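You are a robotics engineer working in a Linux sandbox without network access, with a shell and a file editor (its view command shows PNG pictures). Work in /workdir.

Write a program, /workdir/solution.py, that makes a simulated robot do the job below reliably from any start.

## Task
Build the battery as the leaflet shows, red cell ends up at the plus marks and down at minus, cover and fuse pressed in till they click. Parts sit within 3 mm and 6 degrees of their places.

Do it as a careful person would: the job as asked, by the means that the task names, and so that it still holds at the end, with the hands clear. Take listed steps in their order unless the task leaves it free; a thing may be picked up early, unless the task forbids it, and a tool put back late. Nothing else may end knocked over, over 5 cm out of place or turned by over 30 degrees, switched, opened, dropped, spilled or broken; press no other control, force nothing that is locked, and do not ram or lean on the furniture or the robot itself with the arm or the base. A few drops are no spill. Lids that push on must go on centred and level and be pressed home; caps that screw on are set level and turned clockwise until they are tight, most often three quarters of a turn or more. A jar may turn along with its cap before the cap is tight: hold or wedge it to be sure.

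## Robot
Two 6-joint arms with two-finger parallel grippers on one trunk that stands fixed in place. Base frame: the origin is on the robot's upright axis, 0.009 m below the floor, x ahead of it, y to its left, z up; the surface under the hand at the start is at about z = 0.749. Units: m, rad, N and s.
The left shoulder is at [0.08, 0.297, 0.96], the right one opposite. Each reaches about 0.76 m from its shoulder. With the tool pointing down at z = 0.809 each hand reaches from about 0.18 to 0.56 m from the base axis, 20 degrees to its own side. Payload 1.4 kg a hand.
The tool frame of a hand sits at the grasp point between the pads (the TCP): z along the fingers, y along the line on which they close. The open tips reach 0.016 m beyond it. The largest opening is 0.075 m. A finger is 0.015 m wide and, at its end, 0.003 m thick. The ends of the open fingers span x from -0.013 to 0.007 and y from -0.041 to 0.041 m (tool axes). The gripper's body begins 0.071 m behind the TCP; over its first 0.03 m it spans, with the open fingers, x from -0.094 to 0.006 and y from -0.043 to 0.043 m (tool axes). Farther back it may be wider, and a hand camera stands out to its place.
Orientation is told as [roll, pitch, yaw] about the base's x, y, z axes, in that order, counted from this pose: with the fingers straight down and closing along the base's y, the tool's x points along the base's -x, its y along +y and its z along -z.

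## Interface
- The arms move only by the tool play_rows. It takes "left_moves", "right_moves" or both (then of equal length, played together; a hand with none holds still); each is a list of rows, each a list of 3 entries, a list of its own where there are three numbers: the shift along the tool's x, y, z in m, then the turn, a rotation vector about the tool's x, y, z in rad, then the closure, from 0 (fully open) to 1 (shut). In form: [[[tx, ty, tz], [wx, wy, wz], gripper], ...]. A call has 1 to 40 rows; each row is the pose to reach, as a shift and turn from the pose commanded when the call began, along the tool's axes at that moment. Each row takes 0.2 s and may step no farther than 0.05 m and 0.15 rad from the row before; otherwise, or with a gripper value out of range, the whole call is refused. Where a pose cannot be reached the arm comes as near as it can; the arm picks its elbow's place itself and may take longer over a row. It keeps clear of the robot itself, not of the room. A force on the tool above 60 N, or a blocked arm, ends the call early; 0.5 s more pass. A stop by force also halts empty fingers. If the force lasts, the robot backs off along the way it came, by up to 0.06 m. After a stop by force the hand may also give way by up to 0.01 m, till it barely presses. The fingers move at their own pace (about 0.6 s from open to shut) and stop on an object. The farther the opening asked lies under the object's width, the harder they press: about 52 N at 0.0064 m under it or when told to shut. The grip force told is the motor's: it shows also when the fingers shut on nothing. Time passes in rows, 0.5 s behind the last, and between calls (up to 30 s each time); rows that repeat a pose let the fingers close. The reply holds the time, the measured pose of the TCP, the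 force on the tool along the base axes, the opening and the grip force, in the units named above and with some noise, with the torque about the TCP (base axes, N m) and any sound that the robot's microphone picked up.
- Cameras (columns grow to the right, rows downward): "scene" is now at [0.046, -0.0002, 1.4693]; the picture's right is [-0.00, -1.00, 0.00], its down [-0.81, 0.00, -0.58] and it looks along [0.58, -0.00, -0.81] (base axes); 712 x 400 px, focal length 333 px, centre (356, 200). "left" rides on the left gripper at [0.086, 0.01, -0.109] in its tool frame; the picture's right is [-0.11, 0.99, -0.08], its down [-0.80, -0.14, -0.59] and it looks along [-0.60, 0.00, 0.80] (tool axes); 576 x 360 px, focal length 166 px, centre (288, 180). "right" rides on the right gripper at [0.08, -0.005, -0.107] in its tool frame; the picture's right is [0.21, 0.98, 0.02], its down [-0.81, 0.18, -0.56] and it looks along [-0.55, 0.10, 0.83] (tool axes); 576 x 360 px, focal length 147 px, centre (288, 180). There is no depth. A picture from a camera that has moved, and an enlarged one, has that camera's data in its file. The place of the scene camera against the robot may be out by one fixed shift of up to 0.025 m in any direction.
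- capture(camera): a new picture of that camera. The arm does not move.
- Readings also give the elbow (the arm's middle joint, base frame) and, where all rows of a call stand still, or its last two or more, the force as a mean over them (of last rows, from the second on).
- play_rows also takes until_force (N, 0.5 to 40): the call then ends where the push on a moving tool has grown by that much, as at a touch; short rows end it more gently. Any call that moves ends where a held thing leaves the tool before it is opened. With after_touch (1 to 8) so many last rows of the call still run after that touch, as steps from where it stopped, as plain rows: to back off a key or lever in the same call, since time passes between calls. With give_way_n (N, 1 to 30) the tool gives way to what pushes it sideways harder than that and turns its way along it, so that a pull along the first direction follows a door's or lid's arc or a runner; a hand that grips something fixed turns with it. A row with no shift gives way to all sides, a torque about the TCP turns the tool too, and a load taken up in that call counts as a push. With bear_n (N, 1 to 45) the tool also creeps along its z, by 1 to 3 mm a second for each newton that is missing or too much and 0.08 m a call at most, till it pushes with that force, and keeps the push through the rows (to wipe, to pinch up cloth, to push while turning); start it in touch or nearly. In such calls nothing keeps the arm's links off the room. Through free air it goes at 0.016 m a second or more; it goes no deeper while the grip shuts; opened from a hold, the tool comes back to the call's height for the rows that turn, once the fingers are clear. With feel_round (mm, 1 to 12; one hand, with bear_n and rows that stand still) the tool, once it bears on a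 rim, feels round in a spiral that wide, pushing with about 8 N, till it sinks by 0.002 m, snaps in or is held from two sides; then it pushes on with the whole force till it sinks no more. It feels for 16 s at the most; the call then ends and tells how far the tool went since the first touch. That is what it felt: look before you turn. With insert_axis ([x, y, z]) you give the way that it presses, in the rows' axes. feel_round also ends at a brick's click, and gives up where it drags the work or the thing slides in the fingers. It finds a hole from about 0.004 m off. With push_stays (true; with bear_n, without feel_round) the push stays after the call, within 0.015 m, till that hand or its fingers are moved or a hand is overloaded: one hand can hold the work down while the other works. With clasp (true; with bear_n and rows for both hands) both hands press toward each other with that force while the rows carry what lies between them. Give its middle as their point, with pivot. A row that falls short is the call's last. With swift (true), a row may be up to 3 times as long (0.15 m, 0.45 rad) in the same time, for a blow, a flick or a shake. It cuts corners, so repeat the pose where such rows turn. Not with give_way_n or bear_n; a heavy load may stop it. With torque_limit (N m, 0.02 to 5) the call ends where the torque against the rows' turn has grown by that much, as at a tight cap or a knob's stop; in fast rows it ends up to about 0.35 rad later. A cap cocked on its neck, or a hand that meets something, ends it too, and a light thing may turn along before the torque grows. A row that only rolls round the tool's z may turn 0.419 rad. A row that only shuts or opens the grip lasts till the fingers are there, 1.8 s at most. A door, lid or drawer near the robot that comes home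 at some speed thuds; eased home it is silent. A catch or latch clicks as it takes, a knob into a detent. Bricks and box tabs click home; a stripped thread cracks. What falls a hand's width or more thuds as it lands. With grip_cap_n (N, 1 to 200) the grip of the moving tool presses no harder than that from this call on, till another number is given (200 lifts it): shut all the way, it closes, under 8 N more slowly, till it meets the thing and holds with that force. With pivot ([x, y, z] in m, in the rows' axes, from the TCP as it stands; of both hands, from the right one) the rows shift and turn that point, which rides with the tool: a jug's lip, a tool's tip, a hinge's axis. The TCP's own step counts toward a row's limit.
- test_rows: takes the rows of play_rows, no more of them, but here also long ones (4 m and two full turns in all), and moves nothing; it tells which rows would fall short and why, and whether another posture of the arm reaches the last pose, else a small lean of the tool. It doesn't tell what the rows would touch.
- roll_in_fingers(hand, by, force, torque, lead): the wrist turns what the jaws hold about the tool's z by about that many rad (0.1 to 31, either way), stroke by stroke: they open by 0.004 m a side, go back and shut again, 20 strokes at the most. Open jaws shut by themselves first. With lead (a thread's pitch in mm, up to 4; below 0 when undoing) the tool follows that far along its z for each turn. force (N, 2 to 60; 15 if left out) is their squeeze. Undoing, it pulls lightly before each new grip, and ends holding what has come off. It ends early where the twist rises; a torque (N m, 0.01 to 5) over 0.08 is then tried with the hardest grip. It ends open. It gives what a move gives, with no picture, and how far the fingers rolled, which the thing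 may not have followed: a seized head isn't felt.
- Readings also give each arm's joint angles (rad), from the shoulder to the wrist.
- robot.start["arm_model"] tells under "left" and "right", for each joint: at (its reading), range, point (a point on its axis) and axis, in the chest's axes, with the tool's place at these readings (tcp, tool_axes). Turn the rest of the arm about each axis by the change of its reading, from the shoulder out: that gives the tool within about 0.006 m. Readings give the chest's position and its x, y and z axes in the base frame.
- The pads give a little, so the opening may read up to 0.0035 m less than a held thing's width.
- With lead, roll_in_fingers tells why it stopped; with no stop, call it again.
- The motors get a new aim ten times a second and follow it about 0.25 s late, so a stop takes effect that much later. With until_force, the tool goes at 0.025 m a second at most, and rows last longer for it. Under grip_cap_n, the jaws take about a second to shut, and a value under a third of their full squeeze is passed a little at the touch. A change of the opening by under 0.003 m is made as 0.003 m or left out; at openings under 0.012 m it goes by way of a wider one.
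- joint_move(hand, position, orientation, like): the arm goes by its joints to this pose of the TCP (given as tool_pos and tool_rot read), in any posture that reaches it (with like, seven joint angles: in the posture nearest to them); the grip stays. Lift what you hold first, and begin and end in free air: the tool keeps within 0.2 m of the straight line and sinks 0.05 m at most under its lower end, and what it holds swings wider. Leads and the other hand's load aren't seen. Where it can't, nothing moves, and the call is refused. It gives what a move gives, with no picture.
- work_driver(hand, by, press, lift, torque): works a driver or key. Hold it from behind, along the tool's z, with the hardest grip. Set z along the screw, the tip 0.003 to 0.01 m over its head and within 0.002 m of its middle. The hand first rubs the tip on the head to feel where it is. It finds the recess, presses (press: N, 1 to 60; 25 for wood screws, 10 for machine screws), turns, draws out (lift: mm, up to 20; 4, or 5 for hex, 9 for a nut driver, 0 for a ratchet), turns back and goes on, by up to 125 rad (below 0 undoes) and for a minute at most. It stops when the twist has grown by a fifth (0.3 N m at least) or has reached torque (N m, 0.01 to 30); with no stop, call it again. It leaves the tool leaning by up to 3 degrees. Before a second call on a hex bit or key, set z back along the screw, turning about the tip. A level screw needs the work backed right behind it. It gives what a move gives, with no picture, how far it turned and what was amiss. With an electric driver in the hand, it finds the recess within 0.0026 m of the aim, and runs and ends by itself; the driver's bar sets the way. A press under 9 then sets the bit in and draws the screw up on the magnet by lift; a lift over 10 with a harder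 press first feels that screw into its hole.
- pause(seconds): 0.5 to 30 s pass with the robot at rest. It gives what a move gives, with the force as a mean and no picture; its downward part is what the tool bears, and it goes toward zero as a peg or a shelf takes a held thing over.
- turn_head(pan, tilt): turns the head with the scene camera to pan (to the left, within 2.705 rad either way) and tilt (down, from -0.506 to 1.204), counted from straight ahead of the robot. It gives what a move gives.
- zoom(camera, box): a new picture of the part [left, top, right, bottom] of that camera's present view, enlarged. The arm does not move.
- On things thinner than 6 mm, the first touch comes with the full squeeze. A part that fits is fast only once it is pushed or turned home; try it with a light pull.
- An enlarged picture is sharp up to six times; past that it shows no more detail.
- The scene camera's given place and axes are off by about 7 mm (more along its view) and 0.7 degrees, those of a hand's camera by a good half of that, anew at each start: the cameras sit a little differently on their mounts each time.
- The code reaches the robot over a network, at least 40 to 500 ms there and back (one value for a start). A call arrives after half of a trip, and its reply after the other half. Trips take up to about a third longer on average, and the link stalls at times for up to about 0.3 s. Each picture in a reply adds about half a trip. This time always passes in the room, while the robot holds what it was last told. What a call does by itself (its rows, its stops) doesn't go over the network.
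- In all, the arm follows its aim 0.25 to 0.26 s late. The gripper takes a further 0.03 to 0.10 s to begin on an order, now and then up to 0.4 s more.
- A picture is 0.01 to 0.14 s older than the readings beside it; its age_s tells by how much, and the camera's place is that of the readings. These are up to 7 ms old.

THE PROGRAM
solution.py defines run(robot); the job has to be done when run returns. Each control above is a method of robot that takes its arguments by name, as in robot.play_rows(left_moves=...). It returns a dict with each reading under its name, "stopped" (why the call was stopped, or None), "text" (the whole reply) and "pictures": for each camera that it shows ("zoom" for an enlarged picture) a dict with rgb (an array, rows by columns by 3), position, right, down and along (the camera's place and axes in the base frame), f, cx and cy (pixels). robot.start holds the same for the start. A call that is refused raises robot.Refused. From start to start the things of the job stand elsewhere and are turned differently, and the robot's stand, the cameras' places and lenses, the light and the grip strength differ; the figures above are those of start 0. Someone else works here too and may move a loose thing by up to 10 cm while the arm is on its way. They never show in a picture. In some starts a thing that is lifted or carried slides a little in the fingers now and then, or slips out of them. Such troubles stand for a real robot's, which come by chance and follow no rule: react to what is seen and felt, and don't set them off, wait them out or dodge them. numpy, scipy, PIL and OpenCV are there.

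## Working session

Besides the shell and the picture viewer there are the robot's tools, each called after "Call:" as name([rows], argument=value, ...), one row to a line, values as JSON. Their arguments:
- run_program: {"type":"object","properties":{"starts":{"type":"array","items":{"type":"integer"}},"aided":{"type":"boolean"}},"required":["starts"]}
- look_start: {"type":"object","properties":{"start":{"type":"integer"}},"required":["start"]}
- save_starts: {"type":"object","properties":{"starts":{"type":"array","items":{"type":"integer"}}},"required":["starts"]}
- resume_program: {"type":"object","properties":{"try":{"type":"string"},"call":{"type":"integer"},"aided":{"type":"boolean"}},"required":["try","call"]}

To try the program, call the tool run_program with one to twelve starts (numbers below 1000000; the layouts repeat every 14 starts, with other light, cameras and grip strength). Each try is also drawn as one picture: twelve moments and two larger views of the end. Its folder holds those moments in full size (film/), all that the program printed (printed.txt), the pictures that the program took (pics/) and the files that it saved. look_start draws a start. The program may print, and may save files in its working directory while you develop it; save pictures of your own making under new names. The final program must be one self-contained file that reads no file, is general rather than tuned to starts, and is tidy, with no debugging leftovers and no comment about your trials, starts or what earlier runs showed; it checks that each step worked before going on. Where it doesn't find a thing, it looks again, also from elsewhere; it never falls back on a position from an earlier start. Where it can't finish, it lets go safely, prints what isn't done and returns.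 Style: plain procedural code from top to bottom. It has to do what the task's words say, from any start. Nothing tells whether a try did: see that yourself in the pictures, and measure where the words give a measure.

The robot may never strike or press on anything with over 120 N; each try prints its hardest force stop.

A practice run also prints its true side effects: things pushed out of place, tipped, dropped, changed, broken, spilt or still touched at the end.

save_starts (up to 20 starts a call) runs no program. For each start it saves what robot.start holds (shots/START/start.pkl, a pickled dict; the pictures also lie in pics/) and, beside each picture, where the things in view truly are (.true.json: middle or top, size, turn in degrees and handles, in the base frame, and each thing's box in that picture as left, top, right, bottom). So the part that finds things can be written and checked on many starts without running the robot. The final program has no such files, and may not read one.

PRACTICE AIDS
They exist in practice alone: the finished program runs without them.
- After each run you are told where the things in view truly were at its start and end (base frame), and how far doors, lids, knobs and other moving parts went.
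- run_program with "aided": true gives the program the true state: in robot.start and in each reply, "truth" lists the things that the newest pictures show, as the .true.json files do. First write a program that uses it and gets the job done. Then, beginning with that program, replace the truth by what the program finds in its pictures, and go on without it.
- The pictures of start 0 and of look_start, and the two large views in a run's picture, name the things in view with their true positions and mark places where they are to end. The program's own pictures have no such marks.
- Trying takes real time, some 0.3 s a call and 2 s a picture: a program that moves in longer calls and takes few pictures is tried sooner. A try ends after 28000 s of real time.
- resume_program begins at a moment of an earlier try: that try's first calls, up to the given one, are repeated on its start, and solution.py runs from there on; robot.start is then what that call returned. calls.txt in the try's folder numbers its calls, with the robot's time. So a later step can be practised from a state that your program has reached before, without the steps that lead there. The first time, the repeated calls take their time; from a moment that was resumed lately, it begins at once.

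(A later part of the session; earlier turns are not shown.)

View /workdir/a.png

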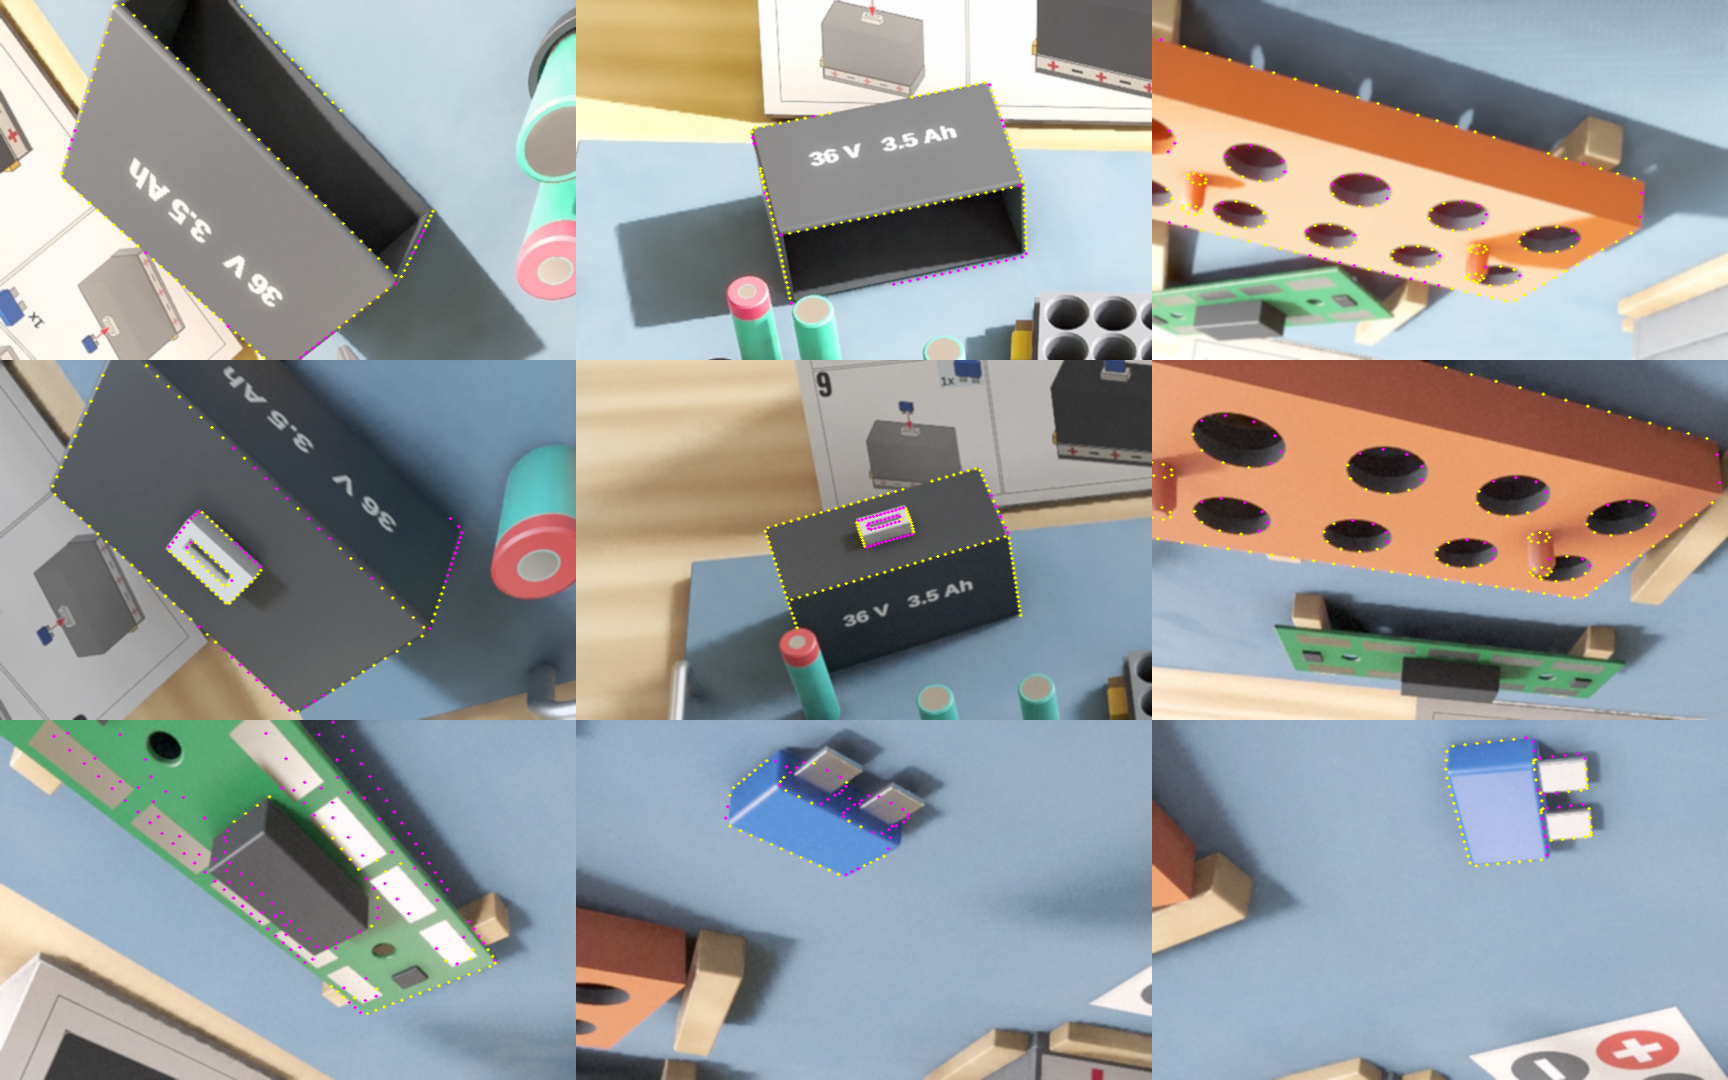

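```bash
cd /workdir && ls -la . src dev && wc -l src/*
```

```text
.:
total 11020
drwxr-xr-x  9 agent agent    4096 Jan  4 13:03 .
drwxr-xr-x 22 root  root     4096 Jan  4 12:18 ..
drwxr-xr-x  2 agent agent    4096 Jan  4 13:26 __pycache__
-rw-r--r--  1 agent agent 2023691 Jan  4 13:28 a.png
-rw-r--r--  1 agent agent 6413918 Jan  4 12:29 all.png
-rw-r--r--  1 agent agent 2730625 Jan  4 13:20 b.png
-rwxr-xr-x  1 agent agent     288 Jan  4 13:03 build.sh
drwxr-xr-x  2 agent agent    4096 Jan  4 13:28 dev
-rw-r--r--  1 agent agent     457 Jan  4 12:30 mont.py
drwxr-xr-x  2 agent agent    4096 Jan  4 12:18 pics
drwxr-xr-x 25 agent agent    4096 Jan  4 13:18 runs
drwxr-xr-x 56 agent agent    4096 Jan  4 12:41 shots
-rw-r--r--  1 agent agent   47669 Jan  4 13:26 solution.py
drwxr-xr-x  2 agent agent    4096 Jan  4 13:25 src
drwxr-xr-x  3 agent agent    4096 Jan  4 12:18 start0
-rw-r--r--  1 agent agent     504 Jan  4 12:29 summ.py
-rw-r--r--  1 agent agent     804 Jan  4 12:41 summ2.py

dev:
total 217316
drwxr-xr-x 2 agent agent      4096 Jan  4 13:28 .
drwxr-xr-x 9 agent agent      4096 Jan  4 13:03 ..
-rw-r--r-- 1 agent agent     34984 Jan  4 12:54 cal1.pkl
-rw-r--r-- 1 agent agent      2533 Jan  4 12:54 cal1.py
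-rw-r--r-- 1 agent agent      2618 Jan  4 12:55 cal2.py
-rw-r--r-- 1 agent agent      1250 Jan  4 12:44 e1.py
-rw-r--r-- 1 agent agent      1496 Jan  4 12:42 e1run.py
-rw-r--r-- 1 agent agent      2174 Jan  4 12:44 e2run.py
-rw-r--r-- 1 agent agent      2788 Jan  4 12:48 e3run.py
-rw-r--r-- 1 agent agent      1735 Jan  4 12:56 e4run.py
-rw-r--r-- 1 agent agent       436 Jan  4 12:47 fr.py
-rw-r--r-- 1 agent agent       647 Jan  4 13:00 fr2.py
-rw-r--r-- 1 agent agent       679 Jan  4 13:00 fr3.py
-rw-r--r-- 1 agent agent      1030 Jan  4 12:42 geo.py
-rw-r--r-- 1 agent agent      3096 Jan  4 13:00 kin.py
-rw-r--r-- 1 agent agent       637 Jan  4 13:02 kp.py
-rw-r--r-- 1 agent agent      1135 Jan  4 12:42 logger.py
-rw-r--r-- 1 agent agent      1863 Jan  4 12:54 ortho1.py
-rw-r--r-- 1 agent agent      1687 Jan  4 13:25 replay.py
-rw-r--r-- 1 agent agent 222157554 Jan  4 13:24 scenes.pkl
-rw-r--r-- 1 agent agent    145420 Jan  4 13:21 sights.pkl
-rw-r--r-- 1 agent agent     45047 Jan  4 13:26 sol.py
-rw-r--r-- 1 agent agent      1587 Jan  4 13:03 survey.py
-rw-r--r-- 1 agent agent      1487 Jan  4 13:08 survey2.py
-rw-r--r-- 1 agent agent      1649 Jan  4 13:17 survey3.py
-rw-r--r-- 1 agent agent       771 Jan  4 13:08 t_cal.py
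-rw-r--r-- 1 agent agent       941 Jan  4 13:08 t_cal2.py
-rw-r--r-- 1 agent agent       638 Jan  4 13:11 t_cal3.py
-rw-r--r-- 1 agent agent      1512 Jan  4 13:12 t_cal4.py
-rw-r--r-- 1 agent agent       696 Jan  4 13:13 t_cal5.py
-rw-r--r-- 1 agent agent      1797 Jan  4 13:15 t_cal6.py
-rw-r--r-- 1 agent agent      1202 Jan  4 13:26 t_find.py
-rw-r--r-- 1 agent agent      1731 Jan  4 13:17 t_geo1.py
-rw-r--r-- 1 agent agent      1061 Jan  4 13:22 t_geo2.py
-rw-r--r-- 1 agent agent      1563 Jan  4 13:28 t_geo3.py
-rw-r--r-- 1 agent agent      1014 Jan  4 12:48 util.py
-rw-r--r-- 1 agent agent      3309 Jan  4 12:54 vis0.py
-rw-r--r-- 1 agent agent       879 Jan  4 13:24 x.py

src:
total 64
drwxr-xr-x 2 agent agent 4096 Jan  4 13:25 .
drwxr-xr-x 9 agent agent 4096 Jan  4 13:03 ..
-rw-r--r-- 1 agent agent 5316 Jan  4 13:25 1_geometry.py
-rw-r--r-- 1 agent agent 7009 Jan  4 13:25 2_motion.py
-rw-r--r-- 1 agent agent 7159 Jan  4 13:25 3_vision.py
-rw-r--r-- 1 agent agent 9744 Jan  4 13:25 4_calib.py
-rw-r--r-- 1 agent agent 7259 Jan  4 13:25 5_shapes.py
-rw-r--r-- 1 agent agent 8560 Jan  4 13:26 6_find.py
  168 src/1_geometry.py
  146 src/2_motion.py
  155 src/3_vision.py
  174 src/4_calib.py
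  140 src/5_shapes.py
  156 src/6_find.py
  939 total
```

```bash
cd /workdir && cat src/1_geometry.py src/2_motion.py
```

```text
"""Builds the e-bike battery of the leaflet: ten cells, spacer, contact board, cover and fuse.

The kit board is drawn into easy reach by its handles and pushed back at the end. Its printed label
serves to calibrate the cameras and the arms. Every part is measured before it is taken, again in the
fingers, and once more in its place.

Shapes of the kit are given in its own millimetres and scaled by what is measured; all else is in
metres and radians in the base frame. A pose is a pair (position, rotation matrix).
"""
import itertools

import cv2
import numpy as np
from scipy.optimize import least_squares
from scipy.spatial import ConvexHull
from scipy.spatial.transform import Rotation

# ---------------------------------------------------------------- the robot

SIDE = {"left": 1.0, "right": -1.0}
OTHER = {"left": "right", "right": "left"}
UP = np.array([0.0, 0.0, 1.0])
DOWN = np.diag([-1.0, 1.0, -1.0])
UPPER_ARM, FOREARM, WRIST, CRANK = 0.264, 0.2523, 0.074, 0.2402
WRIST_IN_TOOL = np.array([-0.044, 0.0, -0.1663])
JOINT_LOW = np.array([-2.5, -1.5, 0.6, -1.48, -1.45, -1.98])
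JOINT_HIGH = np.array([2.5, 2.0, 2.9, 1.48, 1.45, 1.98])
JOINT_STIFFNESS = np.array([80.0, 80.0, 80.0, 10.0, 10.0, 10.0])
USUAL_TERMS = np.array([[0, -0.006, 0.002, 0, 0, 0], [0, 0.0003, 0.0015, 0.011, 0.02, 0]])
FULL_OPENING = 0.075
TIP = np.array([0.0, 0.0, 0.016])

ARM = {}    # for each hand: its aim, its readings and its calibration
KIT = {}    # the board's pose and scale, the scene camera, and what is known of the parts


# ---------------------------------------------------------------- geometry

def rx(a):
    c, s = np.cos(a), np.sin(a)
    return np.array([[1, 0, 0], [0, c, -s], [0, s, c]])


def ry(a):
    c, s = np.cos(a), np.sin(a)
    return np.array([[c, 0, s], [0, 1, 0], [-s, 0, c]])


def rz(a):
    c, s = np.cos(a), np.sin(a)
    return np.array([[c, -s, 0], [s, c, 0], [0, 0, 1]])


def turn(vector):
    return cv2.Rodrigues(np.array(vector, float))[0]


def turn_vector(R):
    return Rotation.from_matrix(R).as_rotvec()


def norm(v):
    return float(np.linalg.norm(v))


def unit(v):
    return np.asarray(v, float) / max(norm(v), 1e-12)


def wrap(a, period=2 * np.pi):
    return (a + period / 2) % period - period / 2


def heading(v):
    return np.arctan2(v[1], v[0])


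def compose(a, b):
    return a[0] + a[1] @ b[0], a[1] @ b[1]


def invert(a):
    return -a[1].T @ a[0], a[1].T


def shifted(pose, by):
    return pose[0] + by, pose[1]


def between(a, b, t):
    return a[0] + t * (b[0] - a[0]), a[1] @ turn(t * turn_vector(a[1].T @ b[1]))


def tool_axes(bearing, lean=0.0, roll=0.0):
    """Fingers down, leaning so that they point toward the bearing, and rolled about their own line."""
    return rz(bearing) @ ry(-lean) @ rz(roll) @ DOWN


def shoulder(hand):
    return np.array([0.06, 0.3 * SIDE[hand], 0.96])


def forward(hand, q):
    a, b, c = q[1], q[1] + q[2] - CRANK, q[1] + q[2] + q[3]
    out = 0.02 + UPPER_ARM * np.sin(a) + FOREARM * np.sin(b) + WRIST * np.sin(c)
    up = UPPER_ARM * np.cos(a) + FOREARM * np.cos(b) + WRIST * np.cos(c)
    R = rz(q[0]) @ ry(c) @ rx(q[4]) @ rz(q[5])
    return shoulder(hand) + rz(q[0]) @ [out, 0, up] - R @ WRIST_IN_TOOL, R


def inverse(hand, pose):
    """Joint angles for a pose; beyond the reach they come out with a straight elbow."""
    w = pose[0] + pose[1] @ WRIST_IN_TOOL - shoulder(hand)
    bearing = heading(w)
    M = rz(-bearing) @ pose[1]
    c = np.arctan2(M[0, 2], M[2, 2]) % (2 * np.pi)
    M = ry(-c) @ M
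    out, up = np.hypot(w[0], w[1]) - 0.02 - WRIST * np.sin(c), w[2] - WRIST * np.cos(c)
    bend = np.arccos(np.clip((out ** 2 + up ** 2 - UPPER_ARM ** 2 - FOREARM ** 2) / (2 * UPPER_ARM * FOREARM), -1, 1))
    a = np.arctan2(out, up) - np.arctan2(FOREARM * np.sin(bend), UPPER_ARM + FOREARM * np.cos(bend))
    return np.array([bearing, a, bend + CRANK, c - a - bend - CRANK,
                     np.arctan2(-M[1, 2], M[2, 2]), np.arctan2(-M[0, 1], M[0, 0])])


def joint_margin(q):
    return min((q - JOINT_LOW).min(), (JOINT_HIGH - q).min())


def jacobian(hand, q, point=(0, 0, 0)):
    """Shift of a point given in the tool frame, and turn of the tool, for each joint (6 x 6)."""
    p, R = forward(hand, q)
    columns = []
    for d in np.eye(6) * 1e-5:
        p1, R1 = forward(hand, q + d)
        W = R1 @ R.T
        columns.append(np.r_[p1 - p + (R1 - R) @ point, W[2, 1], W[0, 2], W[1, 0]] / 1e-5)
    return np.array(columns).T


def weight_torques(q):
    c = q[1] + q[2] + q[3]
    hand = 0.5 * (ry(c) @ rx(q[4]))[:, 2]
    pitch = 0.96 * np.sin(c) + hand[0]
    elbow = pitch + 4.9 * np.sin(q[1] + q[2] - CRANK)
    return np.array([0, elbow + 8.2 * np.sin(q[1]), elbow, pitch, -hand[1] * np.cos(c), 0])


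def joint_error(terms, q):
    """How far the links lie from the motors' readings: zero offsets, and give under weight."""
    return terms[0] + terms[1] * weight_torques(q)


def true_pose(hand, q=None):
    arm = ARM[hand]
    q = arm["q"] if q is None else q
    return forward(hand, q + joint_error(arm["terms"], q) + arm["local"])


def motor_angles(hand, pose):
    arm = ARM[hand]
    q = inverse(hand, pose) - arm["local"]
    return q - joint_error(arm["terms"], q - arm["terms"][0])


def reachable(hand, pose):
    return joint_margin(motor_angles(hand, pose)) > 0


# ---------------------------------------------------------------- moving

def take_readings(reply):
    for hand, arm in ARM.items():
        R = Rotation.from_euler("xyz", reply[hand + "_tool_rot"]).as_matrix() @ DOWN
        arm["q"] = inverse(hand, (np.array(reply[hand + "_tool_pos"]), R))
        arm["width"] = reply[hand + "_width"]
        arm["force"] = np.array(reply[hand + "_wrist_force"])


def set_up(robot):
    KIT.clear()
    KIT.update(scale=0.001, f=robot.start["pictures"]["scene"]["f"], loose=[], built=[])
    for hand in SIDE:
        model, picture = robot.start["arm_model"][hand], robot.start["pictures"][hand]
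        pose = np.add(model["tcp"], robot.start["chest position"]), Rotation.from_matrix(model["tool_axes"]).as_matrix().T
        ARM[hand] = {"aim": inverse(hand, pose), "opening": FULL_OPENING, "f": picture["f"],
                     "mount": compose(invert(pose), camera_pose(picture)), "mount_error": np.zeros(6),
                     "terms": USUAL_TERMS, "local": np.zeros(6), "moves": np.zeros(6), "tips": [], "sightings": [],
                     "lag": np.array([0.006, 0.003, 0.0175, 0.02, 0.018, 0.0145]),
                     "sag": np.array([0, 0.004, 0.003, 0, 0, 0])}
    take_readings(robot.start)


def joint_lag(hand, q):
    """How far friction keeps each joint behind its aim."""
    return ARM[hand]["lag"] + [0, 0.0027 * abs(weight_torques(q)[1]), 0, 0, 0, 0]


def renew_aim(robot, hand):
    """Gives the arm an absolute aim, from which the relative rows can be counted."""
    arm = ARM[hand]
    for rise in (0.0, 0.01, 0.03):
        p, R = shifted(forward(hand, np.clip(arm["q"] - arm["sag"], JOINT_LOW - 0.04, JOINT_HIGH + 0.04)), rise * UP)
        try:
            reply = robot.joint_move(hand=hand, position=p.tolist(),
                                     orientation=Rotation.from_matrix(R @ DOWN).as_euler("xyz").tolist())
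        except robot.Refused:
            continue
        arm["aim"] = inverse(hand, (p, R))
        return take_readings(reply)
    arm["aim"] = arm["q"] - arm["sag"]


def play(robot, aims):
    """Plays a list of joint aims for one or both hands. Returns the reply's text, or None after a stop."""
    poses = {hand: [forward(hand, ARM[hand]["aim"])] for hand in aims}
    for row in zip(*aims.values()):
        ends = {hand: (poses[hand][-1], forward(hand, np.clip(q, JOINT_LOW - [0, 0, 0.15, 0.045, 0.07, 0.07], JOINT_HIGH + 0.045)))
                for hand, q in zip(aims, row)}
        n = 1 + int(max(max(norm(b[0] - a[0]) / 0.049, norm(turn_vector(a[1].T @ b[1])) / 0.148) for a, b in ends.values()))
        for hand, (a, b) in ends.items():
            poses[hand] += [between(a, b, (i + 1) / n) for i in range(n)]
    text = ""
    for first in range(0, len(next(iter(poses.values()))) - 1, 40):
        moves = {}
        for hand, path in poses.items():
            closure = float(np.clip(1 - ARM[hand]["opening"] / FULL_OPENING, 0, 1))
            part = path[first + 1:first + 41]
            steps = [compose(invert(path[first]), pose) for pose in part]
            moves[hand + "_moves"] = [[p.tolist(), turn_vector(R).tolist(), closure] for p, R in steps]
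            ARM[hand]["aim"] = inverse(hand, part[-1])
        reply = robot.play_rows(**moves)
        take_readings(reply)
        text += reply["text"]
        if reply["stopped"]:
            print("A move was stopped:", reply["stopped"])
            for hand in aims:
                renew_aim(robot, hand)
            return None
    return text


def lead_friction(hand, path):
    """Aims that make the joints follow the path in spite of their friction, and each joint's last way."""
    arm = ARM[hand]
    path = np.array(path)
    ways, aims = np.zeros_like(path), path.copy()
    for j, least in enumerate((0.0015, 0.004, 0.004, 0.003, 0.003, 0.003)):
        way, mark = 0.0, path[0, j]
        for k in range(1, len(path)):
            if way * (path[k, j] - mark) > 0:
                mark = path[k, j]
            else:
                ahead = path[k:, j] - mark
                far = ahead[np.abs(ahead) > least]
                if len(far) and np.sign(far[0]) != way and np.abs(ahead[:2]).max() > least:
                    way = np.sign(far[0])
                    aims[k, j] = mark + way * max(abs(ahead[0]), min(1.5 * (way * ahead).max(), 3 * least))
            ways[k, j] = way
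    ways[0] = ways[1]
    aims = [q + way * joint_lag(hand, q) - arm["sag"] for q, way in zip([*aims, path[-1]], [*ways, ways[-1]])]
    return aims + aims[-1:], ways[-1]


def glide(robot, routes, speed=0.2, free=True):
    """Takes one or both hands smoothly along lists of motor angles. In free air the friction is learnt."""
    routes = {hand: np.array([ARM[hand]["q"], *route]) for hand, route in routes.items()}
    lengths = {}
    for hand, route in routes.items():
        poses = [forward(hand, q) for q in route]
        lengths[hand] = np.cumsum([0] + [max(norm(b[0] - a[0]), 0.33 * norm(turn_vector(a[1].T @ b[1])), 1e-6)
                                         for a, b in zip(poses, poses[1:])])
    n = 1 + int(max(s[-1] for s in lengths.values()) / (0.2 * speed))
    pace = np.ones(n) if n < 2 else np.r_[0.5, np.ones(n - 1), 0.6, 0.25]
    share = np.r_[0, np.cumsum(pace) / pace.sum()]
    aims, ways, paths = {}, {}, {}
    for hand, route in routes.items():
        paths[hand] = np.array([np.interp(share * lengths[hand][-1], lengths[hand], column) for column in route.T]).T
        aims[hand], ways[hand] = lead_friction(hand, paths[hand])
    if play(robot, aims) is None:
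        return False
    for hand, path in paths.items():
        arm = ARM[hand]
        ran = free & (np.abs(path[-1] - path[max(0, len(path) - 5)]) > 0.02)
        error = np.clip(arm["q"] - path[-1], -0.012, 0.012) * ran * np.maximum(0.07, 1 / (arm["moves"] + 3))
        arm["lag"] -= error * ways[hand]
        arm["sag"] += error * [0.3, 1, 1, 0.7, 0.3, 0.3]
        arm["moves"] += ran
        print("glide", hand, ((arm["q"] - path[-1]) * 1000).round(), ((forward(hand, arm["q"])[0] - forward(hand, path[-1])[0]) * 1000).round(1), ways[hand], arm["force"], arm["width"])  # DEV
    return True


def straight(hand, poses):
    """Motor angles along straight lines from the present pose through the given ones."""
    route = []
    for a, b in zip([true_pose(hand), *poses], poses):
        n = 1 + int(max(norm(b[0] - a[0]) / 0.02, norm(turn_vector(a[1].T @ b[1])) / 0.15))
        route += [np.clip(motor_angles(hand, between(a, b, (i + 1) / n)), JOINT_LOW, JOINT_HIGH) for i in range(n)]
    return route


def move(robot, hand, *poses, speed=0.1, free=True):
    return glide(robot, {hand: straight(hand, poses)}, speed, free)


def set_opening(robot, hand, opening):
    ARM[hand]["opening"] = opening
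    play(robot, {hand: [ARM[hand]["aim"]] * 3})
    return ARM[hand]["width"]


def rest_angles(hand):
    return motor_angles(hand, (np.array([0.27, 0.45 * SIDE[hand], 0.98]), tool_axes(-0.2 * SIDE[hand], 0.0)))
```

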